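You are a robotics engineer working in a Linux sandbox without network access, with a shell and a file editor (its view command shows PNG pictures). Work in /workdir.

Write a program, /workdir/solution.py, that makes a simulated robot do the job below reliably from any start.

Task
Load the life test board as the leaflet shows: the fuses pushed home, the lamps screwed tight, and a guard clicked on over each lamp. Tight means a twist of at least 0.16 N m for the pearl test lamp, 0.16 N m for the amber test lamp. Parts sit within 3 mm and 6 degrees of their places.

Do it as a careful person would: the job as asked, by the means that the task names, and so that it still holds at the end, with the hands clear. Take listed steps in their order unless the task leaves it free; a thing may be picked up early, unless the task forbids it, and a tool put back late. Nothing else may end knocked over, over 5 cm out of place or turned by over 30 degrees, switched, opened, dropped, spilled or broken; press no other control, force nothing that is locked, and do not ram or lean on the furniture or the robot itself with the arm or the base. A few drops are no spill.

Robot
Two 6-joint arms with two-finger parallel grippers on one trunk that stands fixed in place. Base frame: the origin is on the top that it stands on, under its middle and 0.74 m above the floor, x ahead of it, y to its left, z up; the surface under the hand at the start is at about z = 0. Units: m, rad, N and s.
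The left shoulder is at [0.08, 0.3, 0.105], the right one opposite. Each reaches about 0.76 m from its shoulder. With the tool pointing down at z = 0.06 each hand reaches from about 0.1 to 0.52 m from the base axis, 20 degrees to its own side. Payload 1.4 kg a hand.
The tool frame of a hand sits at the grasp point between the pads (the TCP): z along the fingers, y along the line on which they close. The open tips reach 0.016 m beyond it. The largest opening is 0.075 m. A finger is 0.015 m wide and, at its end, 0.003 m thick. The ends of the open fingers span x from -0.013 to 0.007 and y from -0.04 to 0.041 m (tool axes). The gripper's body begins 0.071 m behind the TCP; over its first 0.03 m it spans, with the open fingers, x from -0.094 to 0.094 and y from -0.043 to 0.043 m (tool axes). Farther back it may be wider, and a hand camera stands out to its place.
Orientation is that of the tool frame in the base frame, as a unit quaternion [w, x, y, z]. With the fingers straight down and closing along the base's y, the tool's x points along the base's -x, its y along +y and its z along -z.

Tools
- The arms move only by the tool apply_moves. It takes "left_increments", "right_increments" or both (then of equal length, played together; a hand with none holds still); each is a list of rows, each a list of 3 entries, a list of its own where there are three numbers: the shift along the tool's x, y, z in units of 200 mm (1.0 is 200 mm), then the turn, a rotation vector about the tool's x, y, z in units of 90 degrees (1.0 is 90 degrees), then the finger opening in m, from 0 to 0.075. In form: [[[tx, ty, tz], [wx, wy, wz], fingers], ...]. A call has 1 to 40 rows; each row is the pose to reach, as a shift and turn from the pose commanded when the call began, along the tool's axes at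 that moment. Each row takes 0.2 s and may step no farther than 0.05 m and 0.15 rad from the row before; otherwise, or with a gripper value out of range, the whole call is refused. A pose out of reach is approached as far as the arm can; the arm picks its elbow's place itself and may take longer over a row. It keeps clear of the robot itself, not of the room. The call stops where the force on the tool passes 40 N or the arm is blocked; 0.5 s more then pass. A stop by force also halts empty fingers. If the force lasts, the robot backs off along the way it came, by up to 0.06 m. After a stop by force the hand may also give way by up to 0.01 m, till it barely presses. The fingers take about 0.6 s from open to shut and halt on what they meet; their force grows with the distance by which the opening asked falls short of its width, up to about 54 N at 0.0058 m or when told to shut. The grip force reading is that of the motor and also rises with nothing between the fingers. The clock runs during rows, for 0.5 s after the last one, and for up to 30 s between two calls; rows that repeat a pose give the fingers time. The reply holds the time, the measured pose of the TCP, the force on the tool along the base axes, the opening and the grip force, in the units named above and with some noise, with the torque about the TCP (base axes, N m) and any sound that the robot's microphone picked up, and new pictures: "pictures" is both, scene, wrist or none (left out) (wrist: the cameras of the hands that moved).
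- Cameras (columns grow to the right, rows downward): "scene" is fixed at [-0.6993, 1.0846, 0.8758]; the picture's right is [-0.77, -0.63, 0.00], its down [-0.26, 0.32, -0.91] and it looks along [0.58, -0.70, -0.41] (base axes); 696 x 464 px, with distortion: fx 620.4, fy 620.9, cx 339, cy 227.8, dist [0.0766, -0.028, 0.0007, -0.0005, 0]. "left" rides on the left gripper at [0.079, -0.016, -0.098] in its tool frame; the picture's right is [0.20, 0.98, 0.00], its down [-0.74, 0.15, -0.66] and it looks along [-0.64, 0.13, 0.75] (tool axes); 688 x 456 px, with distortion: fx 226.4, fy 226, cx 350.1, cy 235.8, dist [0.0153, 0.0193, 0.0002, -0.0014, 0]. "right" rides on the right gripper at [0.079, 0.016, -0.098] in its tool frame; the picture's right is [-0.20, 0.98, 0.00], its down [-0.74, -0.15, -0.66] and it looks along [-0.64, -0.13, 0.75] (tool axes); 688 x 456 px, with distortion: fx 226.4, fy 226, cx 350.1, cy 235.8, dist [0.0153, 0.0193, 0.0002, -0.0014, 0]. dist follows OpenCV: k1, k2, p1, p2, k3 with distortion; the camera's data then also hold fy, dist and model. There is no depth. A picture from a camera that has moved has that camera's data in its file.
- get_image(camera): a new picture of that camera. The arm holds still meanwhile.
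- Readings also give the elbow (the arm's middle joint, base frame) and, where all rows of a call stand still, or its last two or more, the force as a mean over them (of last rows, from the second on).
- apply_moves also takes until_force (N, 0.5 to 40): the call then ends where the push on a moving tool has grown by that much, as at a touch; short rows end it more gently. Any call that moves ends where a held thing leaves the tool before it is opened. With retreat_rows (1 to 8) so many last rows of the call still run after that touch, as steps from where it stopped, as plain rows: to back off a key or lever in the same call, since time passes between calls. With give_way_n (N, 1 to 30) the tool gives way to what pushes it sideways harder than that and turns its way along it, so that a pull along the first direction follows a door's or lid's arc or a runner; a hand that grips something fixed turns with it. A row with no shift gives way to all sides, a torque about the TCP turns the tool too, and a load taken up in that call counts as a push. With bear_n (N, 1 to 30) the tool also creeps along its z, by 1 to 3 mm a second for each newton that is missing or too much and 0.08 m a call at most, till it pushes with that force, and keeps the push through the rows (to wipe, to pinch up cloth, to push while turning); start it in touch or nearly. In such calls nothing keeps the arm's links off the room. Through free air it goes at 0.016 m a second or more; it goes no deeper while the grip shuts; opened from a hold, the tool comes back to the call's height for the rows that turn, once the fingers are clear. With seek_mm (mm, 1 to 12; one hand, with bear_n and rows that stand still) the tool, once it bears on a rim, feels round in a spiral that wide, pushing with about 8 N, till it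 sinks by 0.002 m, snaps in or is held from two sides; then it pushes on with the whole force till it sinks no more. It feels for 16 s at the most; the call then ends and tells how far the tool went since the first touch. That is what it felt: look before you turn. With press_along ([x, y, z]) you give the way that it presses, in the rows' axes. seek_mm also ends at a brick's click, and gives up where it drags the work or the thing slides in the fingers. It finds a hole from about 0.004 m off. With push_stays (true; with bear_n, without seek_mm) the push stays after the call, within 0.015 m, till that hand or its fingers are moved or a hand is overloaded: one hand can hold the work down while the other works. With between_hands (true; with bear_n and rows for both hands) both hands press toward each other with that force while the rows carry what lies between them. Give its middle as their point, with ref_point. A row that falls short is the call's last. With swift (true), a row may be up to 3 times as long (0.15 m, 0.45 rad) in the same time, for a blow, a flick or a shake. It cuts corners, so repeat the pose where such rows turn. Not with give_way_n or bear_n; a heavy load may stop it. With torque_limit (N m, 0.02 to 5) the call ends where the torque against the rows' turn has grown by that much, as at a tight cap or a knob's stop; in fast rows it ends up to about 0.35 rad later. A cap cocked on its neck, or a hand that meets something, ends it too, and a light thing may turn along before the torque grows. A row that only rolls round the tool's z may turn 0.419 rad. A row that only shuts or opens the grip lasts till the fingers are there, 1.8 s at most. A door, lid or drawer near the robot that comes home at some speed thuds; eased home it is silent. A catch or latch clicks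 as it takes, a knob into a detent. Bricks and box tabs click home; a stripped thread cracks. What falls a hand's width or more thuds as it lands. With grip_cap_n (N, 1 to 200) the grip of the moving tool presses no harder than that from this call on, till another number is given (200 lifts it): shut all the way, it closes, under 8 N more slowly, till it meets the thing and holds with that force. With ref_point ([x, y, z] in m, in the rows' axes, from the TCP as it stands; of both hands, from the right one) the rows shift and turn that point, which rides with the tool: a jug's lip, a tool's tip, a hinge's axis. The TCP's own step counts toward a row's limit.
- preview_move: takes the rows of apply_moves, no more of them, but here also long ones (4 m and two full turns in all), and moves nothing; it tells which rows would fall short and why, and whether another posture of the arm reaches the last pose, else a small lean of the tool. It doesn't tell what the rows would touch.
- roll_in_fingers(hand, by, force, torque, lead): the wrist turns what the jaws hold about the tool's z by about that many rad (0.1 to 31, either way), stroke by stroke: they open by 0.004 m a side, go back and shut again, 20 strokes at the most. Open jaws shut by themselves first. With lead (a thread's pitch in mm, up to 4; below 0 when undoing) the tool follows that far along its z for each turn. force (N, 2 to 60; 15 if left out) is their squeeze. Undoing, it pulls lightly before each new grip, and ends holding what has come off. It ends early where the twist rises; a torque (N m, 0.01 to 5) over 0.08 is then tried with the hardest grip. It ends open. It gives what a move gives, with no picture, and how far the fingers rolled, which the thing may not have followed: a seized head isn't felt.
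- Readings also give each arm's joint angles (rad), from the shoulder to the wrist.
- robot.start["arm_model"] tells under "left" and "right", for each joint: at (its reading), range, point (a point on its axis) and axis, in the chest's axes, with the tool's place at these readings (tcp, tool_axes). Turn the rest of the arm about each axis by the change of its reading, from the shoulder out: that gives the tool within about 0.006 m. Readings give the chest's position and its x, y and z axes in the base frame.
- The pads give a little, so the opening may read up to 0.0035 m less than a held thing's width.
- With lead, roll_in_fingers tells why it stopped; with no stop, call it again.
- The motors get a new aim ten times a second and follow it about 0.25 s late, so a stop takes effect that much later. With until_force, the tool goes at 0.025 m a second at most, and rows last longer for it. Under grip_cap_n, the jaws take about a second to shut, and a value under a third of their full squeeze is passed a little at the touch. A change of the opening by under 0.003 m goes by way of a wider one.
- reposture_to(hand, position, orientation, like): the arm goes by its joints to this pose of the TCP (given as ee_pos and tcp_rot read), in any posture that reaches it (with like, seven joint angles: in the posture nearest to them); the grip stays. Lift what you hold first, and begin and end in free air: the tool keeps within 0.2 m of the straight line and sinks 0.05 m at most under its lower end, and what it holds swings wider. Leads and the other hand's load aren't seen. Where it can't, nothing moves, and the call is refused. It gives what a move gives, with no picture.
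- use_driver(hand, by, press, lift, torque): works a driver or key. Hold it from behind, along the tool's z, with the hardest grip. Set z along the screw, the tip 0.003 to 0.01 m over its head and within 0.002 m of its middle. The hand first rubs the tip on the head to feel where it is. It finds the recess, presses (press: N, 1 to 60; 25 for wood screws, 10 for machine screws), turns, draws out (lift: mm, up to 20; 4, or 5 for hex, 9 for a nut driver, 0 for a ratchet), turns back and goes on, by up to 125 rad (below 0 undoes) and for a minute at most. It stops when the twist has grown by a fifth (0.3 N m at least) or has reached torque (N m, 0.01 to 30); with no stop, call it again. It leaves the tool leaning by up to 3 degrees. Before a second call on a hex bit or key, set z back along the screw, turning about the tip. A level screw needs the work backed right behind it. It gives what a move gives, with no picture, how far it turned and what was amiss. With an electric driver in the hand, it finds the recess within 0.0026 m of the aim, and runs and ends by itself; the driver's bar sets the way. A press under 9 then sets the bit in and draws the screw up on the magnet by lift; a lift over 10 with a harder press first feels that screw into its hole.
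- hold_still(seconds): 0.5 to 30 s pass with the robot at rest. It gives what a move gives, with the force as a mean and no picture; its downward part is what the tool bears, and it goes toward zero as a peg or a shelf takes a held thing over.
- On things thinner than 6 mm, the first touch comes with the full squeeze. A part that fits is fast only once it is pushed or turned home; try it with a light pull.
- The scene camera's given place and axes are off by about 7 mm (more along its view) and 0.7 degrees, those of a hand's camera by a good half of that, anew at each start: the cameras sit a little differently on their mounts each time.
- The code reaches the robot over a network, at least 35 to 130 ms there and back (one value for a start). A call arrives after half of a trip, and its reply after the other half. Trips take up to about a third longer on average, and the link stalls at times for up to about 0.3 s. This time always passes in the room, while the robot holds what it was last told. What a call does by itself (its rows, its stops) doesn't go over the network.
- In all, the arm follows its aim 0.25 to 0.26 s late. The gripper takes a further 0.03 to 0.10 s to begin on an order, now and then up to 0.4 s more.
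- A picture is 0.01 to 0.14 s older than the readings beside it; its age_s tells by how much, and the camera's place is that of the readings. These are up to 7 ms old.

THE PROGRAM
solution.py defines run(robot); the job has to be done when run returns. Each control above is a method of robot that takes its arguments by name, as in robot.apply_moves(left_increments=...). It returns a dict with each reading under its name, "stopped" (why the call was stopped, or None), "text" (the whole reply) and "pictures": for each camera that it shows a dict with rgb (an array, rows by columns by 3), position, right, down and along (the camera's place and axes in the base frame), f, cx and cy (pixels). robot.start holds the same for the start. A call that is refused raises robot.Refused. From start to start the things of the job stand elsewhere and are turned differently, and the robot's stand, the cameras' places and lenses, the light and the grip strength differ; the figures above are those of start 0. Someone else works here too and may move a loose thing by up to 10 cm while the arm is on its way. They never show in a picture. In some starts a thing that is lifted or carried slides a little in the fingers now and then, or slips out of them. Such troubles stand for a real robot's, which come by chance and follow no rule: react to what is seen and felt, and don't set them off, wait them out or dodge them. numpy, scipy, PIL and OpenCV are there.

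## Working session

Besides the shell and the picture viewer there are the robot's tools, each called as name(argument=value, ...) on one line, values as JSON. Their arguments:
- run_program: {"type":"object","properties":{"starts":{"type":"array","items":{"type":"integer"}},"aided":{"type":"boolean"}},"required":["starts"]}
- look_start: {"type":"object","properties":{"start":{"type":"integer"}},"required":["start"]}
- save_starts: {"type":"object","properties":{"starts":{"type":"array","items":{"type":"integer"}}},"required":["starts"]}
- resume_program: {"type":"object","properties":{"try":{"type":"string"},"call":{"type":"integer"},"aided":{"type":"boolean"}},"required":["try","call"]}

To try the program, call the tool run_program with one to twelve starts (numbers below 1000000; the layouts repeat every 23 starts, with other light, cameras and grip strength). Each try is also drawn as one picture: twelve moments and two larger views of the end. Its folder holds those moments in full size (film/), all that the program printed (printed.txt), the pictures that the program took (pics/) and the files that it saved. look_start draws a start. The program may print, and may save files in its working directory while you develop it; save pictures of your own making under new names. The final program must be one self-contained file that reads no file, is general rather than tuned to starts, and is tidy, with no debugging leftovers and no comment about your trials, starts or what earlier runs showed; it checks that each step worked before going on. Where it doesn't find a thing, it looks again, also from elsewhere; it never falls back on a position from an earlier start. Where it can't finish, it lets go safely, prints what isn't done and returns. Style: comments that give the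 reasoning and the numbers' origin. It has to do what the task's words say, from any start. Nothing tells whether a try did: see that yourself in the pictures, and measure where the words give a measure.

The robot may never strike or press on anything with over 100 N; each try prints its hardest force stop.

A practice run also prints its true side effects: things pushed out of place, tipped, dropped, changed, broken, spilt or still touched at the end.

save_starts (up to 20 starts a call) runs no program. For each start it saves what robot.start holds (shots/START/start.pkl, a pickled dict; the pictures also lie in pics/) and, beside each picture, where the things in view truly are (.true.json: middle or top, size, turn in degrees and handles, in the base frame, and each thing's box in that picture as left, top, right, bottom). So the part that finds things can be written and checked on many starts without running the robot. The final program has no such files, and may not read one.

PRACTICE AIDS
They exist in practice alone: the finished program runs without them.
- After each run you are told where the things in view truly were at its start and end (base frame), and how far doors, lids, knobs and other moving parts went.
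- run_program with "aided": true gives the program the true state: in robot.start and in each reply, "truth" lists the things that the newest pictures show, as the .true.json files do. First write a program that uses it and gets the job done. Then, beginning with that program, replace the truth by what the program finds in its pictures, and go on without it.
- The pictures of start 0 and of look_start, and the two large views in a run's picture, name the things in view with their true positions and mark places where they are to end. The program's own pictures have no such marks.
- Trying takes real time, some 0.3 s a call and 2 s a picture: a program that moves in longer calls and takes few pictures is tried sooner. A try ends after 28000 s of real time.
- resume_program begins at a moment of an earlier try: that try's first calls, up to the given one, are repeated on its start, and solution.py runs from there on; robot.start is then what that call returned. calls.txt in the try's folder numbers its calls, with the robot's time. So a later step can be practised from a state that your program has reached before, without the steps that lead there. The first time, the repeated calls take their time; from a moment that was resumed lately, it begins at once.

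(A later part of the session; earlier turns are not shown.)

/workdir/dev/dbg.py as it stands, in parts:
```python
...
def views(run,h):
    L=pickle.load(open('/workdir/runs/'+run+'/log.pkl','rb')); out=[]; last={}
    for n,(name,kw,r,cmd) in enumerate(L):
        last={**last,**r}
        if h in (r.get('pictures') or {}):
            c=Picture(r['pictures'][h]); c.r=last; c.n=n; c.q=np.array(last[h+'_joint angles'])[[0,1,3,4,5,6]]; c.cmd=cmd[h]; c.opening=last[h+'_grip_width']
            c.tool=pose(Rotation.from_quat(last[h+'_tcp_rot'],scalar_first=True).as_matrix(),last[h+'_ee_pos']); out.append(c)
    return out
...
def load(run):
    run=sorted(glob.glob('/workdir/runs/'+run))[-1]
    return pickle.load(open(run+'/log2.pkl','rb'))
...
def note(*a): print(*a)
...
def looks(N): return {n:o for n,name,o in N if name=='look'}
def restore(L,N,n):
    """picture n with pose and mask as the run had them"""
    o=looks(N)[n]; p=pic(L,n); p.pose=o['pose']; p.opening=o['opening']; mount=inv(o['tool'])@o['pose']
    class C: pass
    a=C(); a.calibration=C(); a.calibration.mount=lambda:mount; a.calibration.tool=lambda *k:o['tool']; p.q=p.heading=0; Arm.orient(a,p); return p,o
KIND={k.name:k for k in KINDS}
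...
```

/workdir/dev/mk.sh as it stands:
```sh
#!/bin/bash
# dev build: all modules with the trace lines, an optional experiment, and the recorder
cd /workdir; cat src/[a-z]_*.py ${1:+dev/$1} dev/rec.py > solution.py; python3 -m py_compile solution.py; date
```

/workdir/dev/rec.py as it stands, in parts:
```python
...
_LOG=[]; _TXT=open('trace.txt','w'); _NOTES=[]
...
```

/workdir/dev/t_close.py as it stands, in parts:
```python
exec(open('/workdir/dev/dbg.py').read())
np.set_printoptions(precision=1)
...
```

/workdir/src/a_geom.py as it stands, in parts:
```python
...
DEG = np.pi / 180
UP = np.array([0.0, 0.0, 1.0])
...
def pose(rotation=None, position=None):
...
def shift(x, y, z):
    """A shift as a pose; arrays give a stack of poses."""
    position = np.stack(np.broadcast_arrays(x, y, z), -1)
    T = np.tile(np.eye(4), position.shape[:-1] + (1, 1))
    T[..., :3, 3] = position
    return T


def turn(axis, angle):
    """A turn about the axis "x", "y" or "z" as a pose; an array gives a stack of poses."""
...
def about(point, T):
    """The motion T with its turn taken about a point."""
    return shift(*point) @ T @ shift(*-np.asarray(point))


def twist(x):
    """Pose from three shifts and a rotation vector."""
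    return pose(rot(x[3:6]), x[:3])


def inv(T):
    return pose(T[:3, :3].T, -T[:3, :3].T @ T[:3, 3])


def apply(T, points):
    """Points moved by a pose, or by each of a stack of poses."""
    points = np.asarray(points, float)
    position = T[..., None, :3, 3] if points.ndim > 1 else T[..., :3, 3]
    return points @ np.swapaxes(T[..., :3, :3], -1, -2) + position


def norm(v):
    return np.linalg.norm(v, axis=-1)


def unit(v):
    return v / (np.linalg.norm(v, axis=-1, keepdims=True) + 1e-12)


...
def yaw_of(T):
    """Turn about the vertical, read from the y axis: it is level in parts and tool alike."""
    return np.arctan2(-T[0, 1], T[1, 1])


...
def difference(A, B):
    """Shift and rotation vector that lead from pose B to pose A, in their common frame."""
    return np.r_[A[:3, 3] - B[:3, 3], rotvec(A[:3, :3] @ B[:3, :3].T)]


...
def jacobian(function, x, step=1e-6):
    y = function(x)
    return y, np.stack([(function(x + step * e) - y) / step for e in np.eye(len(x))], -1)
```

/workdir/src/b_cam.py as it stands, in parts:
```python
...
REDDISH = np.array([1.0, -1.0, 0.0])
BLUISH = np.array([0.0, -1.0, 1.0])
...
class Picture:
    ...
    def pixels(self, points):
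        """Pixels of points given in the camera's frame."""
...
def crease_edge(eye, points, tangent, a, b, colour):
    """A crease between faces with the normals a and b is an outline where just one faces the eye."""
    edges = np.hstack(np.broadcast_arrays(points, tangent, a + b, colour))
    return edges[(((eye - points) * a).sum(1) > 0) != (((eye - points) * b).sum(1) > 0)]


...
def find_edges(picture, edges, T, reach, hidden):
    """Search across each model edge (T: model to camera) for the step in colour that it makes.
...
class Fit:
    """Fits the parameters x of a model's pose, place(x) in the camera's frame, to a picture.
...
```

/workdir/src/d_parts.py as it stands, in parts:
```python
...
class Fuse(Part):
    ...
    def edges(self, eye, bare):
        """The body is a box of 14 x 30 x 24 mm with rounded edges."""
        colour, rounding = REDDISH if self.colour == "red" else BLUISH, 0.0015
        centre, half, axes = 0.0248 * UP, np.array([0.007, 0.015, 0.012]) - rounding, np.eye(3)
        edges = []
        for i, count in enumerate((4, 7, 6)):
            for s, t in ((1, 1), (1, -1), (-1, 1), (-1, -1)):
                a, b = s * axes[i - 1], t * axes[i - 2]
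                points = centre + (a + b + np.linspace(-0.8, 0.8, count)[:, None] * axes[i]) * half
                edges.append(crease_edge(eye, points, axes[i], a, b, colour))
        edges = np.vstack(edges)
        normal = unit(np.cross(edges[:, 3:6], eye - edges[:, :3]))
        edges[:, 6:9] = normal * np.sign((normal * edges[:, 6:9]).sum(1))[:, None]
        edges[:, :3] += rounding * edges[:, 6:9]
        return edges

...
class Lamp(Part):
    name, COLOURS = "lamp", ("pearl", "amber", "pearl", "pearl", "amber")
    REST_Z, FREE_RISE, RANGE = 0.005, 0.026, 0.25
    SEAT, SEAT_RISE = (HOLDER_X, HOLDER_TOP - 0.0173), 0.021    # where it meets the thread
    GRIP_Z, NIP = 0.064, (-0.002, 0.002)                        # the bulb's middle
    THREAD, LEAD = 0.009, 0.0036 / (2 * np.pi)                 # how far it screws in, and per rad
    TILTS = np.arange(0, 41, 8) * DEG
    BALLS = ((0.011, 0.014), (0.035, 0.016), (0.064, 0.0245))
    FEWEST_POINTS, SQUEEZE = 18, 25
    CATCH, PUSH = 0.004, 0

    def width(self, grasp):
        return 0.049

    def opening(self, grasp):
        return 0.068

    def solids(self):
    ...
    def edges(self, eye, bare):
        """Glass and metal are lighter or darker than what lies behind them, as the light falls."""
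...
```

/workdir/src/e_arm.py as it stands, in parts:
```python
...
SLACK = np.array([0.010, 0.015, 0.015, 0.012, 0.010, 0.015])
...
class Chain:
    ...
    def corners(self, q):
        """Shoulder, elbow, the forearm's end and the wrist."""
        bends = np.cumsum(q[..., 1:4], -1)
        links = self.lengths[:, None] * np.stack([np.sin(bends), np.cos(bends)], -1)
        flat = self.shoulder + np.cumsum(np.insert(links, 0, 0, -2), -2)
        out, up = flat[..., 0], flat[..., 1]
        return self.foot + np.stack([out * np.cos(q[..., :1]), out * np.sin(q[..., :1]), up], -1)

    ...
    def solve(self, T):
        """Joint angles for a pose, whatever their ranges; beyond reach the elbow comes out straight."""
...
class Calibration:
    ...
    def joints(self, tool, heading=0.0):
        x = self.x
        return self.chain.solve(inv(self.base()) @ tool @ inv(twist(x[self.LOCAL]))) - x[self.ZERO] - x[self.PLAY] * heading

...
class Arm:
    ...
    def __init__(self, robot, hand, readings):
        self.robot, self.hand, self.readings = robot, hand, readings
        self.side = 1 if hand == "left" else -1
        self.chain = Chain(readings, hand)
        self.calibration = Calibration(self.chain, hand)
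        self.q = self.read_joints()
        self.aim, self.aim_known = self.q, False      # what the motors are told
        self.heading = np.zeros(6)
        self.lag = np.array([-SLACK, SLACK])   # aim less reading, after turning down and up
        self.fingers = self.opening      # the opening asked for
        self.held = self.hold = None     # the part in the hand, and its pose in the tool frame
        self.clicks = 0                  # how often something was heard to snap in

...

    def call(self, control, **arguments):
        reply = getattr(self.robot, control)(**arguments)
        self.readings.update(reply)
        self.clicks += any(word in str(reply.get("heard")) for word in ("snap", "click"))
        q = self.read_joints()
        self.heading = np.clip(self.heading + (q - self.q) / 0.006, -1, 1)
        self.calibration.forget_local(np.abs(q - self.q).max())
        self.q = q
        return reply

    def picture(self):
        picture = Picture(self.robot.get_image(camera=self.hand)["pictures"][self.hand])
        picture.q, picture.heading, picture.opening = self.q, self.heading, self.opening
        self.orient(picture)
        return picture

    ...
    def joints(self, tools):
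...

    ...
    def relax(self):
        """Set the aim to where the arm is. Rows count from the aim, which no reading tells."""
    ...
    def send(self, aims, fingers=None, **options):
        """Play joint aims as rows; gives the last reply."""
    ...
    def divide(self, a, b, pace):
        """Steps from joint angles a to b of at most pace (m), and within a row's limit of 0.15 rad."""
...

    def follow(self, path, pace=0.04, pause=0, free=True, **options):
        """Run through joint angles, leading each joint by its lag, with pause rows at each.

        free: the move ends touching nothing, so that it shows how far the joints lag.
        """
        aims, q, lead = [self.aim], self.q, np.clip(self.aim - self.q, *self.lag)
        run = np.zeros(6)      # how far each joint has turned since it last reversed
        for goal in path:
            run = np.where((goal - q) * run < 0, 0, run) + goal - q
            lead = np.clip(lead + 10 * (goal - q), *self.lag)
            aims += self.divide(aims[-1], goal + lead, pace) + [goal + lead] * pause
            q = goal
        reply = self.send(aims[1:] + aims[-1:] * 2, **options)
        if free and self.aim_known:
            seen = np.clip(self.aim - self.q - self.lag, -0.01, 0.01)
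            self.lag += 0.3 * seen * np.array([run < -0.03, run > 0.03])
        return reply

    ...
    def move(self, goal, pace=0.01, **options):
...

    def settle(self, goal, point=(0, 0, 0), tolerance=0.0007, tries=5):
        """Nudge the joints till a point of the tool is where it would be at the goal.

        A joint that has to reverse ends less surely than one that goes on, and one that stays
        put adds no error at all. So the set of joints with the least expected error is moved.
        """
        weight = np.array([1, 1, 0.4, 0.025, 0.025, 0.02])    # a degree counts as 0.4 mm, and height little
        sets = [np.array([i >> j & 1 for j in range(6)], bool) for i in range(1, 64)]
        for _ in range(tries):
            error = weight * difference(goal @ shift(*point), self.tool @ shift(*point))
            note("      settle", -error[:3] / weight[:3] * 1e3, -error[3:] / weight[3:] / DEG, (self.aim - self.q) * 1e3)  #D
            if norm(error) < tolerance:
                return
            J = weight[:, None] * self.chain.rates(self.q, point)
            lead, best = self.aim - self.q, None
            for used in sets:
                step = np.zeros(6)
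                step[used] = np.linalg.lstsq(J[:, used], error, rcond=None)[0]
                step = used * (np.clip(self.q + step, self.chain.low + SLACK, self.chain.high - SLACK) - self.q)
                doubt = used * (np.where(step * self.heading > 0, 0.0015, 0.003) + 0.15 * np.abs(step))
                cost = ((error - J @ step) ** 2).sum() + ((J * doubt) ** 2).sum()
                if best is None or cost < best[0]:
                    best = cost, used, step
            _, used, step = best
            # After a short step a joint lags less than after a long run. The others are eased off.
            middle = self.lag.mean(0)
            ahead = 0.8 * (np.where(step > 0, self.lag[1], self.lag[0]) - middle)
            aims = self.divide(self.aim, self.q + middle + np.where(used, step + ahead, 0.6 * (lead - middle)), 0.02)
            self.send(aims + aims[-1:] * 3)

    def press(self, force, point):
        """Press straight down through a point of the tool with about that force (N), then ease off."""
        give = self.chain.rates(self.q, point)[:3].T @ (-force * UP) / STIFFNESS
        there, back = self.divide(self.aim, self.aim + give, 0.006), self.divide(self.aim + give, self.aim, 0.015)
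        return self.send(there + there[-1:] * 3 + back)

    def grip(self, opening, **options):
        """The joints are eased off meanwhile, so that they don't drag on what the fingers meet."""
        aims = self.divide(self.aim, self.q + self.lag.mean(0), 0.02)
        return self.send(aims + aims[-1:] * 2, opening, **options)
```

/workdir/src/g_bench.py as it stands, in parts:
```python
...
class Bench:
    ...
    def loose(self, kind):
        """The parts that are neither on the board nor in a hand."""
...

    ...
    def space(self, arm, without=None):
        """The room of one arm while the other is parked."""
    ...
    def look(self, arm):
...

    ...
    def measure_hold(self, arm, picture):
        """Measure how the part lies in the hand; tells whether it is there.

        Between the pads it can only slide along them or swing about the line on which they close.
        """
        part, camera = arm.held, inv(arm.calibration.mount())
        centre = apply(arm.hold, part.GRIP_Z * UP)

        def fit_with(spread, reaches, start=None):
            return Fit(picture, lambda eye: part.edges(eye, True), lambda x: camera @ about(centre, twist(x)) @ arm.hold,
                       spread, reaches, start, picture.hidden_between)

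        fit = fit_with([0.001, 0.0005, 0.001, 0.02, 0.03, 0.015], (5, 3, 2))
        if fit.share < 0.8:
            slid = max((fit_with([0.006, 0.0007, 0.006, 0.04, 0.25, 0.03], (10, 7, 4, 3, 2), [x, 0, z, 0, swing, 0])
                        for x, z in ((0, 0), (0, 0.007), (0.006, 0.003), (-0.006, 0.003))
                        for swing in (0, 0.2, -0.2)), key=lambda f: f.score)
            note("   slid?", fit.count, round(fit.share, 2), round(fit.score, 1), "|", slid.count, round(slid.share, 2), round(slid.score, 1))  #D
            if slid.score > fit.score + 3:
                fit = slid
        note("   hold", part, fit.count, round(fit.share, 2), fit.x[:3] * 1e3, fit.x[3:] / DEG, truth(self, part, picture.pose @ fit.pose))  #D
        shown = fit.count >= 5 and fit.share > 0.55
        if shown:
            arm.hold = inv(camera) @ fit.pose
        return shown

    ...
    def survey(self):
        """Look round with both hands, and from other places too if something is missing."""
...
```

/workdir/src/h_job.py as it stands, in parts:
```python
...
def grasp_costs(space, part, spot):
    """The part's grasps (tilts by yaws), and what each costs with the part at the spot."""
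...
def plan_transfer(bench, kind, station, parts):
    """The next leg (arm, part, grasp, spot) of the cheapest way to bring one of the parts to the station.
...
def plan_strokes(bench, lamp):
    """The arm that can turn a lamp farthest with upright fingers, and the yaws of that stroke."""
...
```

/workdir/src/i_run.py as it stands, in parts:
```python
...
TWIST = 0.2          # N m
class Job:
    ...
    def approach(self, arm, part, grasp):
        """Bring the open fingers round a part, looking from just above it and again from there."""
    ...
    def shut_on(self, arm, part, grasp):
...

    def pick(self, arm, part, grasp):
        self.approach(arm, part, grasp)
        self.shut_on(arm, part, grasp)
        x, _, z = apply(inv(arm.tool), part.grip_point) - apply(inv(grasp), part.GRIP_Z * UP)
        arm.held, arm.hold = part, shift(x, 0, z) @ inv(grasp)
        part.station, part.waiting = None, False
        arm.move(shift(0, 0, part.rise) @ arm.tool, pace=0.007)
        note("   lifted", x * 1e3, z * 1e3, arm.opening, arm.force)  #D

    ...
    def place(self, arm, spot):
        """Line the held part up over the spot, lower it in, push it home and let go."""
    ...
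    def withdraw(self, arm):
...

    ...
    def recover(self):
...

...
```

```bash
cd /workdir; sed -i "s/a=C(); a.calibration=C(); a.calibration.mount=lambda:mount;/a=C(); a.side=1 if o['hand']=='left' else -1; a.calibration=C(); a.calibration.mount=lambda:mount;/" dev/dbg.py
cat > dev/t_hold.py <<'E'
# wide fit of held parts from the hold as it was at the pick; also with made-up slides
exec(open('/workdir/dev/dbg.py').read())
np.set_printoptions(precision=1)
HALF={'fuse':.018,'lamp':.044,'guard':.057}
for run in sorted(r.split('/')[-1] for a in sys.argv[2:] for r in glob.glob('/workdir/runs/'+a)):
    L,N=load(run); prev=None
    for n,o in looks(N).items():
        first=o['held'] and not prev; prev=o['held']
        if not first or o['held'][0]!=sys.argv[1]: continue
        p,o=restore(L,N,n); W=shift(.3,round(o['board'][1,3]*20)/20,0)@inv(o['board'])
        part=KIND[o['held'][0]](o['held'][1],None); hold=o['held'][2]; camera=inv(o['pose'])@o['tool']; centre=apply(hold,part.GRIP_Z*UP)
        tr=[t for t in L[n][2]['truth'] if t['name'].endswith(part.name)]; out=[]
        for spread in ([0.001, 0.0005, 0.001, 0.02, 0.03, 0.015],[0.006, 0.0007, 0.006, 0.04, 0.25, 0.03]):
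            f=Fit(p,lambda eye:part.edges(eye,True),lambda x:camera@about(centre,twist(x))@hold,spread,(5,3,2,2),None,p.hidden_between)
            c=apply(W@o['pose']@f.pose,HALF[part.name]*UP); t=min(tr,key=lambda t:norm(c-t['centre']))
            out+=['|',f.count,'%.2f'%f.share,f.x[:3]*1e3,'%.1f'%(f.x[4]/DEG),(c-t['centre'])*1e3]
        print(run[-2:],n,'%.3f'%o['opening'],*out)
E
OMP_NUM_THREADS=1 python3 dev/t_hold.py fuse '013_*';OMP_NUM_THREADS=1 python3 dev/t_close.py '013_*' 2>&1 | grep fuse
```

```text
t0 36 0.029 | 30 0.88 [-1.   0.3  0.8] -1.0 [-0.3 -0.5 -0. ] | 33 0.97 [-2.2  0.   2.4] -0.1 [ 0.8 -0.8 -1.7]
t0 55 0.013 | 20 0.95 [-0.4  0.4  0.5] -0.1 [-0.4  0.3 -1.1] | 21 1.00 [-1.3  0.1  2.1] 0.2 [-0.1  1.2 -2.7]
t0 73 0.013 | 20 0.95 [-0.4  0.3  0.6] -0.0 [ 0.2  1.  -1. ] | 20 0.95 [-1.1  0.1  1.5] 0.3 [ 0.3  1.6 -1.9]
t0 93 0.029 | 32 0.94 [-1.2  0.2  1.3] -1.1 [0.  0.4 0.2] | 33 0.97 [-1.9  0.1  2.5] -2.1 [ 0.9  0.4 -1.1]
t0 116 0.029 | 31 0.91 [-1.1  0.2  1. ] -1.1 [ 0.3 -0.5  0.1] | 33 0.97 [-2.4 -0.   2.8] -0.4 [ 1.5 -0.6 -1.7]
t1 36 0.013 | 18 0.86 [-0.2  0.3  0.6] -0.0 [-0.3  0.2 -0.7] | 20 0.95 [-0.9  0.1  2. ] -0.9 [-0.5  1.1 -2. ]
t1 55 0.013 | 20 0.95 [-0.4  0.3  0.5] 0.2 [-0.3 -0.  -0.7] | 20 0.95 [-0.9  0.2  1. ] 1.1 [-0.2  0.3 -1.2]
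t1 72 0.029 | 31 0.91 [-1.1 -0.1  0.8] -1.0 [ 0.5 -0.1 -0.7] | 32 0.94 [-1.7 -0.3  2. ] -2.7 [ 1.4 -0.3 -1.9]
t1 93 0.013 | 20 0.91 [-0.2  0.3  0.7] 0.0 [-0.3  0.5 -0.3] | 20 0.91 [-1.1  0.1  1.9] -0.1 [-0.2  1.4 -1.6]
t1 113 0.029 | 32 0.94 [-1.2 -0.   0.9] -1.2 [ 0.8 -0.3 -1.6] | 33 0.97 [-1.7 -0.2  2. ] -3.1 [ 1.7 -0.6 -2.6]
t4 35 0.013 | 20 0.95 [-0.6 -0.3 -0.1] 0.1 [ 0.2 -0.4 -1.2] | 20 0.95 [-0.8 -0.2  0.1] 1.1 [ 0.3 -0.4 -1.4]
t4 53 0.029 | 30 0.88 [-1.2 -0.3  0.9] -1.5 [-0.  -0.1 -0.4] | 34 1.00 [-2.6  0.   2.8] -0.3 [ 1.2  0.3 -2.3]
t4 74 0.013 | 19 0.90 [-0.5  0.2  0.4] 0.1 [ 0.4  0.1 -0.9] | 20 0.95 [-1.4  0.1  1.7] -0.3 [ 0.3  1.  -2.1]
t4 95 0.013 | 21 0.95 [-0.3 -0.3  0.5] -0.0 [ 0.4 -0.6 -0.9] | 21 0.95 [-0.9 -0.2  1.3] 1.0 [ 0.5 -1.1 -1.8]
t4 119 0.013 | 17 0.81 [-0.4  0.3  0. ] -0.1 [-0.3  0.6 -1. ] | 20 0.95 [-2.  -0.2  2.5] 0.8 [ 0.1  2.1 -3.5]
t7 38 0.013 | 19 0.95 [-0.3 -0.4  0. ] -0.2 [ 0.1 -0.  -0.3] | 19 0.95 [-0.3 -0.5  0. ] -0.8 [-0.  -0.1 -0.4]
013_start4 121 held red fuse True 21 1.0 [ 0.4  1.7 -3.6] 0 0.2
013_start4 125 held red fuse True 21 1.0 [ 0.3  2.  -3.4] 0 0.5
013_start4 128 held red fuse True 21 1.0 [-0.1  1.7 -3.5] 0 0.5
013_start4 130 held red fuse True 21 1.0 [ 0.2  1.6 -3.5] 0 0.4
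fuse grasp 16 mean [ 0.4  0.1 -0.6  0.  27.2 80.1] sd [0.6 0.5 0.4 0. ] min [20. 59.]
fuse held 42 mean [ 0.   0.1 -1.  -0.3 23.9 93.4] sd [0.4 0.7 1.  1.3] min [17. 81.]
fuse hover 16 mean [ 0.1  0.  -0.3  0.  30.3 89. ] sd [0.5 0.5 0.3 0. ] min [24. 71.]
fuse hover+b 15 mean [ 0.2  0.  -0.6 -0.5 30.7 90.2] sd [0.3 0.3 0.3 0.5] min [26. 76.]
```

```bash
cd /workdir; cat > dev/ba_fuse.py <<'E'
exec(open('/workdir/dev/dbg.py').read())
np.set_printoptions(precision=2)
def model(P,eye,colour):
    r=P[3]; centre,half,axes=P[4]*UP,np.array([0.007,0.015,0.012])-0.0015,np.eye(3); E=[];S=[]
    for i,count in enumerate((4,7,6)):
        for s,t in ((1,1),(1,-1),(-1,1),(-1,-1)):
            a,b=s*axes[i-1],t*axes[i-2]; u=a+b+np.linspace(-.8,.8,count)[:,None]*axes[i]
            E.append(crease_edge(eye,0.0248*UP+u*half,axes[i],a,b,colour))
    E=np.vstack(E); E[:,:3]=centre+(E[:,:3]-0.0248*UP)/half*(P[:3]-r)
    n=unit(np.cross(E[:,3:6],eye-E[:,:3])); E[:,6:9]=n*np.sign((n*E[:,6:9]).sum(1))[:,None]; E[:,:3]+=r*E[:,6:9]; return E
V=[]
for run in sorted(r.split('/')[-1] for a in sys.argv[1:] for r in glob.glob('/workdir/runs/'+a)):
    L,N=load(run)
    for n,o in looks(N).items():
        W=shift(.3,round(o['board'][1,3]*20)/20,0)@inv(o['board'])
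        if o['held']:
            if o['held'][0]!='fuse': continue
            col,T=o['held'][1],o['tool']@o['held'][2]
        else:
            nm,col,T,st=min(o['parts'],key=lambda q:norm(q[2][:3,3]+.03*UP-o['tool'][:3,3]))
            if nm!='fuse' or norm(T[:3,3]+.03*UP-o['tool'][:3,3])>.08: continue
        p,o=restore(L,N,n); c=apply(W@T,.018*UP); t=min((t for t in L[n][2]['truth'] if t['name'].endswith('fuse')),key=lambda t:norm(c-t['centre']))
        if t['tilt']>1 or norm(c-t['centre'])>.005: continue
        T=inv(W)@shift(*t['centre'])@turn('z',yaw_of(W@T))@shift(0,0,-.018)
        V.append([p,inv(p.pose)@T,REDDISH if col=='red' else BLUISH,np.zeros(6),'held' if o['held'] else 'free'])
P=np.array([.0068,.0147,.0118,.001,.0248]); sp=np.array([.0006,.0006,.0006,.008,.008,.015])
for it in range(6):
    A=np.zeros((5,5));g=np.zeros(5); res=[]
    for v in V:
        p,T0,col,x,_=v; place=lambda x:T0@about(.024*UP,twist(x))
        f=Fit(p,lambda eye:model(P,eye,col),place,sp,(3,2,2),x,p.hidden_between); v[3]=x=f.x; eye=inv(f.pose)[:3,3]
        _,found,at,nn=find_edges(p,f.edges,f.pose,2,p.hidden_between)
        m,J=jacobian(lambda u:((p.pixels(apply(place(u[5:]),model(u[:5],eye,col)[:,:3]))-at)*nn).sum(1)[found],np.r_[P,x])
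        w=1/(1+(m/.8)**2)**2/.5**2; H=J.T@(J*w[:,None]); H[5:,5:]+=np.diag(sp**-2); b=J.T@(w*m); b[5:]+=x/sp**2
        K=H[:5,5:]@np.linalg.inv(H[5:,5:]); A+=H[:5,:5]-K@H[5:,:5]; g+=b[:5]-K@b[5:]; res.append((np.median(abs(m)),f.share))
    P=P-np.linalg.solve(A,g); print(P*1e3,np.mean(res,0),len(V),[np.mean([v[3][:3]*1e3 for v in V if v[4]==k],0) for k in('held','free')])
E
OMP_NUM_THREADS=1 python3 dev/ba_fuse.py '013_*' '012_*'
```

```text
[ 6.77 14.79 12.12  1.57 24.62] [0.21 0.9 ] 115 [array([-0.12, -0.01, -0.14]), array([-0.03,  0.04,  0.04])]
[ 6.73 14.8  12.19  1.66 24.61] [0.2  0.91] 115 [array([-0.02, -0.01, -0.08]), array([0.04, 0.03, 0.1 ])]
[ 6.7  14.8  12.21  1.66 24.62] [0.2  0.92] 115 [array([ 0.01, -0.01, -0.08]), array([0.06, 0.03, 0.11])]
[ 6.68 14.79 12.21  1.65 24.62] [0.2  0.92] 115 [array([ 0.03, -0.01, -0.08]), array([0.07, 0.03, 0.11])]
[ 6.68 14.79 12.22  1.64 24.62] [0.2  0.92] 115 [array([ 0.03, -0.01, -0.07]), array([0.07, 0.03, 0.11])]
[ 6.67 14.79 12.22  1.64 24.62] [0.2  0.92] 115 [array([ 0.04, -0.01, -0.07]), array([0.07, 0.03, 0.11])]
```

```bash
cd /workdir; python3 - <<'E'
p='src/d_parts.py'; s=open(p).read()
s=s.replace('''"""The body is a box of 14 x 30 x 24 mm with rounded edges."""''','''"""The body is a box with rounded edges."""''').replace("BLUISH, 0.0015","BLUISH, 0.0016").replace("0.0248 * UP, np.array([0.007, 0.015, 0.012])","0.0246 * UP, np.array([0.0067, 0.0148, 0.0122])")
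open(p,'w').write(s)
E
OMP_NUM_THREADS=1 python3 dev/t_hold.py fuse '013_*';OMP_NUM_THREADS=1 python3 dev/t_close.py '013_*' 2>&1 | grep fuse
```

```text
t0 36 0.029 | 34 1.00 [-0.8  0.2  0.4] -0.4 [-0.6 -0.6  0.3] | 33 0.97 [-0.9  0.3  0.5] -0.4 [-0.5 -0.5  0.2]
t0 55 0.013 | 21 1.00 [-0.3  0.1  0.5] -0.2 [-0.1  0.2 -1.1] | 21 1.00 [-0.8 -0.1  1.4] -0.7 [ 0.   0.9 -2. ]
t0 73 0.013 | 21 1.00 [-0.3  0.   0.3] -0.1 [ 0.5  0.8 -0.7] | 21 1.00 [-0.6 -0.1  0.9] -0.3 [ 0.5  1.2 -1.3]
t0 93 0.029 | 33 0.97 [-0.5  0.3  0.4] -1.0 [-0.7  0.6  1. ] | 33 0.97 [-0.8  0.3  0.9] -2.0 [-0.3  0.5  0.5]
t0 116 0.029 | 33 0.97 [-0.7  0.3  0.3] -0.7 [-0.2 -0.4  0.8] | 33 0.97 [-1.4  0.1  1.3] -0.7 [ 0.5 -0.5 -0.2]
t1 36 0.013 | 21 1.00 [-0.1 -0.   0.5] -0.1 [-0.1  0.1 -0.6] | 21 1.00 [-0.4 -0.1  1.3] -1.5 [-0.2  0.7 -1.3]
t1 55 0.013 | 20 0.95 [-0.2  0.   0.2] -0.0 [ 0.  -0.2 -0.3] | 20 0.95 [-0.5  0.   0.4] 0.4 [-0.  -0.  -0.6]
t1 72 0.029 | 32 0.94 [-0.6 -0.   0.2] -0.9 [-0.  -0.  -0.1] | 33 0.97 [-0.5 -0.1  0.5] -2.9 [ 0.2 -0.1 -0.4]
t1 93 0.013 | 21 0.95 [-0.1 -0.   0.5] -0.1 [-0.1  0.4 -0.2] | 21 0.95 [-0.5 -0.1  1.2] -1.0 [-0.   1.  -0.8]
t1 113 0.029 | 34 1.00 [-0.6  0.   0.2] -1.2 [ 0.3 -0.3 -0.9] | 33 0.97 [-0.5  0.   0.3] -3.3 [ 0.5 -0.4 -0.9]
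t4 35 0.013 | 21 1.00 [-0.4 -0.  -0.5] 0.1 [ 0.5 -0.2 -0.8] | 21 1.00 [-0.3 -0.  -0.7] 0.4 [ 0.5 -0.1 -0.6]
t4 53 0.029 | 34 1.00 [-1.  -0.2  0.5] -0.7 [-0.4 -0.   0. ] | 34 1.00 [-1.5 -0.1  1.2] -0.4 [ 0.1  0.1 -0.6]
t4 74 0.013 | 21 1.00 [-0.4  0.   0.2] -0.0 [ 0.6 -0.  -0.7] | 21 1.00 [-0.9 -0.1  1. ] -1.1 [ 0.6  0.7 -1.4]
t4 95 0.013 | 22 1.00 [-0.1 -0.1  0.1] -0.1 [ 0.6 -0.4 -0.6] | 22 1.00 [-0.2 -0.1  0.4] -0.1 [ 0.5 -0.5 -0.8]
t4 119 0.013 | 18 0.86 [-0.3 -0.  -0. ] -0.2 [-0.   0.5 -0.9] | 21 1.00 [-1.6 -0.4  2. ] 0.1 [ 0.3  1.8 -2.9]
t7 38 0.013 | 20 0.95 [-0.2 -0.1 -0.2] -0.2 [ 0.4  0.1 -0.1] | 20 1.00 [ 0.1 -0.2 -0.5] -1.4 [0.2 0.2 0.2]
013_start4 121 held red fuse True 21 1.0 [ 0.6  1.6 -3.3] 0 0.6
013_start4 125 held red fuse True 21 1.0 [ 0.5  1.9 -3.2] 0 0.8
013_start4 128 held red fuse True 21 1.0 [ 0.1  1.6 -3.2] 0 0.7
fuse grasp 16 mean [ 0.1  0.1  0.2  0.  27.9 82.4] sd [0.7 0.5 0.4 0. ] min [21. 62.]
fuse held 42 mean [ 0.1  0.1 -0.6 -0.2 25.  97.3] sd [0.4 0.7 1.  1.1] min [18. 86.]
fuse hover 16 mean [-0.1  0.   0.6  0.  32.9 96.7] sd [0.6 0.5 0.5 0. ] min [24. 71.]
fuse hover+b 15 mean [ 0.1  0.   0.2 -0.5 32.3 94.8] sd [0.3 0.2 0.6 0.5] min [26. 76.]
```

```bash
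cd /workdir; python3 - <<'E'
p='src/e_arm.py'; s=open(p).read()
s=s.replace('''        self.lag = np.array([-SLACK, SLACK])   # aim less reading, after turning down and up
''','''        self.slack = np.array([-SLACK, SLACK])    # as learnt for this arm
''')
s=s.replace('''    def call(self, control, **arguments):''','''    def lag(self, q):
        """Aim less reading after turning down and up. The shoulder's friction grows with the reach."""
        reach = norm((self.chain.corners(q)[3] - self.chain.foot)[:2])
        return self.slack * [1, 0.45 + 2.2 * reach, 1, 1, 1, 1]

    def call(self, control, **arguments):''')
s=s.replace("np.clip(self.aim - self.q, *self.lag)","np.clip(self.aim - self.q, *self.lag(self.q))").replace("np.clip(lead + 10 * (goal - q), *self.lag)","np.clip(lead + 10 * (goal - q), *self.lag(goal))")
s=s.replace("self.aim - self.q - self.lag, -0.01","self.aim - self.q - self.lag(q), -0.01").replace("self.lag += 0.3","self.slack += 0.3").replace("self.q + self.lag.mean(0), 0.02","self.q + self.lag(self.q).mean(0), 0.02")
a=s.index("            # After a short step a joint lags less"); b=s.index("    def press(")
s=s[:a]+'''            # After a short step a joint lags less than after a long run. The others are eased off.
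            q, lag = self.q, self.lag(self.q)
            middle, stuck = lag.mean(0), stuck * (stuck * step > 0)
            ahead = [0.8, 1, 0.95, 0.8, 0.8, 0.85] * (np.where(step > 0, lag[1], lag[0]) - middle) + stuck
            aims = self.divide(self.aim, q + middle + np.where(used, step + ahead, 0.6 * (lead - middle)), 0.02)
            self.send(aims + aims[-1:] * 3)
            stuck = (stuck + 0.003 * np.sign(step)) * ((self.q - q) * step < 0.4 * step ** 2)

'''+s[b:]
s=s.replace('''for i in range(1, 64)]
''','''for i in range(1, 64)]
        stuck = np.zeros(6)      # further lead for the joints that have not followed
''')
s=s.replace('''        self.clicks = 0 ''','''        self.taken = None                # that pose when it was gripped, or when it last slid
        self.clicks = 0 ''')
open(p,'w').write(s)

p='src/g_bench.py'; s=open(p).read()
s=s.replace("centre = apply(arm.hold, part.GRIP_Z * UP)","centre = apply(arm.taken, part.GRIP_Z * UP)").replace("about(centre, twist(x)) @ arm.hold,","about(centre, twist(x)) @ arm.taken,")
s=s.replace('''            if slid.score > fit.score + 3:
                fit = slid
''','''            if slid.score > fit.score + 0.15 * slid.count and slid.share > 0.55:
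                fit, arm.taken = slid, inv(camera) @ slid.pose
''').replace("shown = fit.count >= 5 and fit.share > 0.55","shown = fit.count >= 10 and fit.share > 0.55")
open(p,'w').write(s)
p='src/i_run.py'; s=open(p).read()
s=s.replace('''        arm.held, arm.hold = part, shift(x, 0, z) @ inv(grasp)
''','''        arm.held = part
        arm.hold = arm.taken = shift(x, 0, z) @ inv(grasp)
''')
open(p,'w').write(s)
p='src/d_parts.py'; s=open(p).read()
s=s.replace("CATCH, PUSH = 0.004, 0","CATCH, PUSH = 0.008, 4")
open(p,'w').write(s)
E
cat > dev/x4.py <<'E'

def true_of(part, bench):
    tr=[t for t in _LOG[-1][2].get('truth') or [] if t['name'].endswith(part.name)]
    W=shift(.3,round(bench.board[1,3]*20)/20,0)@inv(bench.board)
    t=min(tr,key=lambda t:norm(apply(W,part.grip_point)[:2]-t['centre'][:2])); return t
def run(robot):
    job=Job(robot); bench=job.bench
    for arm in bench.arms: arm.relax()
    bench.survey(); rng=np.random.default_rng(int(abs(bench.board[0,3])*1e7))
    for k,part in enumerate(bench.loose(Guard)*2):
        try:
            part.GRIP_Z=float(rng.choice([.1035,.1055,.108])); part.SQUEEZE=int(rng.choice([15,25,40])); part.NIP=(float(rng.choice([-.001,.0015])),float(rng.choice([.010,.013])))
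            C={arm:grasp_costs(bench.space(arm,part),part,part) for arm in bench.arms}
            arm=min(C,key=lambda a:C[a].min()); c=C[arm]; ok=np.flatnonzero(c.min(1)<8)
            if not len(ok): continue
            i=rng.choice(ok[-4:]); grasp=part.grasp(part.YAWS[c[i].argmin()],part.TILTS[i])
            job.approach(arm,part,grasp); arm.grip(0,grip_cap_n=part.SQUEEZE); o0=arm.opening
            x,_,z=apply(inv(arm.tool),part.grip_point)-apply(inv(grasp),part.GRIP_Z*UP)
            arm.held=part; arm.hold=arm.taken=shift(x,0,z)@inv(grasp); T0=arm.tool
            arm.move(shift(0,0,.015)@T0,pace=.007); bench.measure_hold(arm,bench.look(arm)); o1=arm.opening; t1=true_of(part,bench); h1=arm.hold
            arm.move(T0,pace=.005,free=False); arm.press(10,arm.hold[:3,3]); bench.measure_hold(arm,bench.look(arm)); t2=true_of(part,bench)
            d=difference(arm.hold@shift(0,0,.105),h1@shift(0,0,.105))
            note('TRIAL z %.4f F %d nip %s tilt %d | off %.1f %.1f open %.1f %.1f %.1f true tilt %d %d'%(part.GRIP_Z,part.SQUEEZE,part.NIP,round(part.TILTS[i]/DEG),x*1e3,z*1e3,o0*1e3,o1*1e3,arm.opening*1e3,t1['tilt'],t2['tilt']),d[:3]*1e3,d[4]/DEG//.1/10)
            arm.grip(None); arm.grip(.044); arm.held=None; job.withdraw(arm)
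        except Mishap as m:
            note('MISHAP',m); arm.held=None; job.recover()
    parts=[p for p in bench.parts if p.colour=='pearl']
    arm,lamp,grasp,spot=plan_transfer(bench,Lamp,3,parts)
    job.pick(arm,lamp,grasp); job.place(arm,spot)
    arm,yaws=plan_strokes(bench,lamp); grasps=lamp.grasp(yaws,0); job.approach(arm,lamp,grasps[0])
    def see(tag):
        arm.picture(); t=true_of(lamp,bench); note('SEE',tag,t['centre'],t['yaw'],t['tilt'],round(yaw_of(arm.tool)/DEG,1),arm.opening)
    for _ in range(6):
        job.shut_on(arm,lamp,grasps[0])
        reply=arm.follow(arm.joints((shift(0,0,-lamp.LEAD*(yaws[0]-yaws))@lamp.pose@grasps)[1:]),free=False,torque_limit=TWIST)
        turned=(yaws[0]-yaw_of(inv(lamp.pose)@arm.tool)+0.5)%(2*np.pi)-0.5; lamp.pose=shift(0,0,-lamp.LEAD*turned)@lamp.pose
        note('stroke',turned,arm.torque*100); see('stroke')
        if reply['stopped']:
            for F in (25,35,54):
                arm.grip(0,grip_cap_n=F)
                for k in range(5):
                    arm.send([arm.aim+[0,0,0,0,0,.03]]*3); note('twist',F,round(yaw_of(arm.tool)/DEG,1),arm.torque*100,((arm.aim-arm.q)*1e3)[5].round(1))
                see(F)
            arm.grip(None); arm.grip(.068); see('end'); break
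        arm.grip(.068); arm.follow(arm.joints(lamp.pose@grasps[::-1])); note('back',arm.torque*100,((arm.aim-arm.q)*1e3)[5].round(1)); arm.settle(lamp.pose@grasps[0],tolerance=.0015,tries=2)
    job.withdraw(arm)
E
dev/mk.sh x4.py
```

```text
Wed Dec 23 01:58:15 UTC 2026
```

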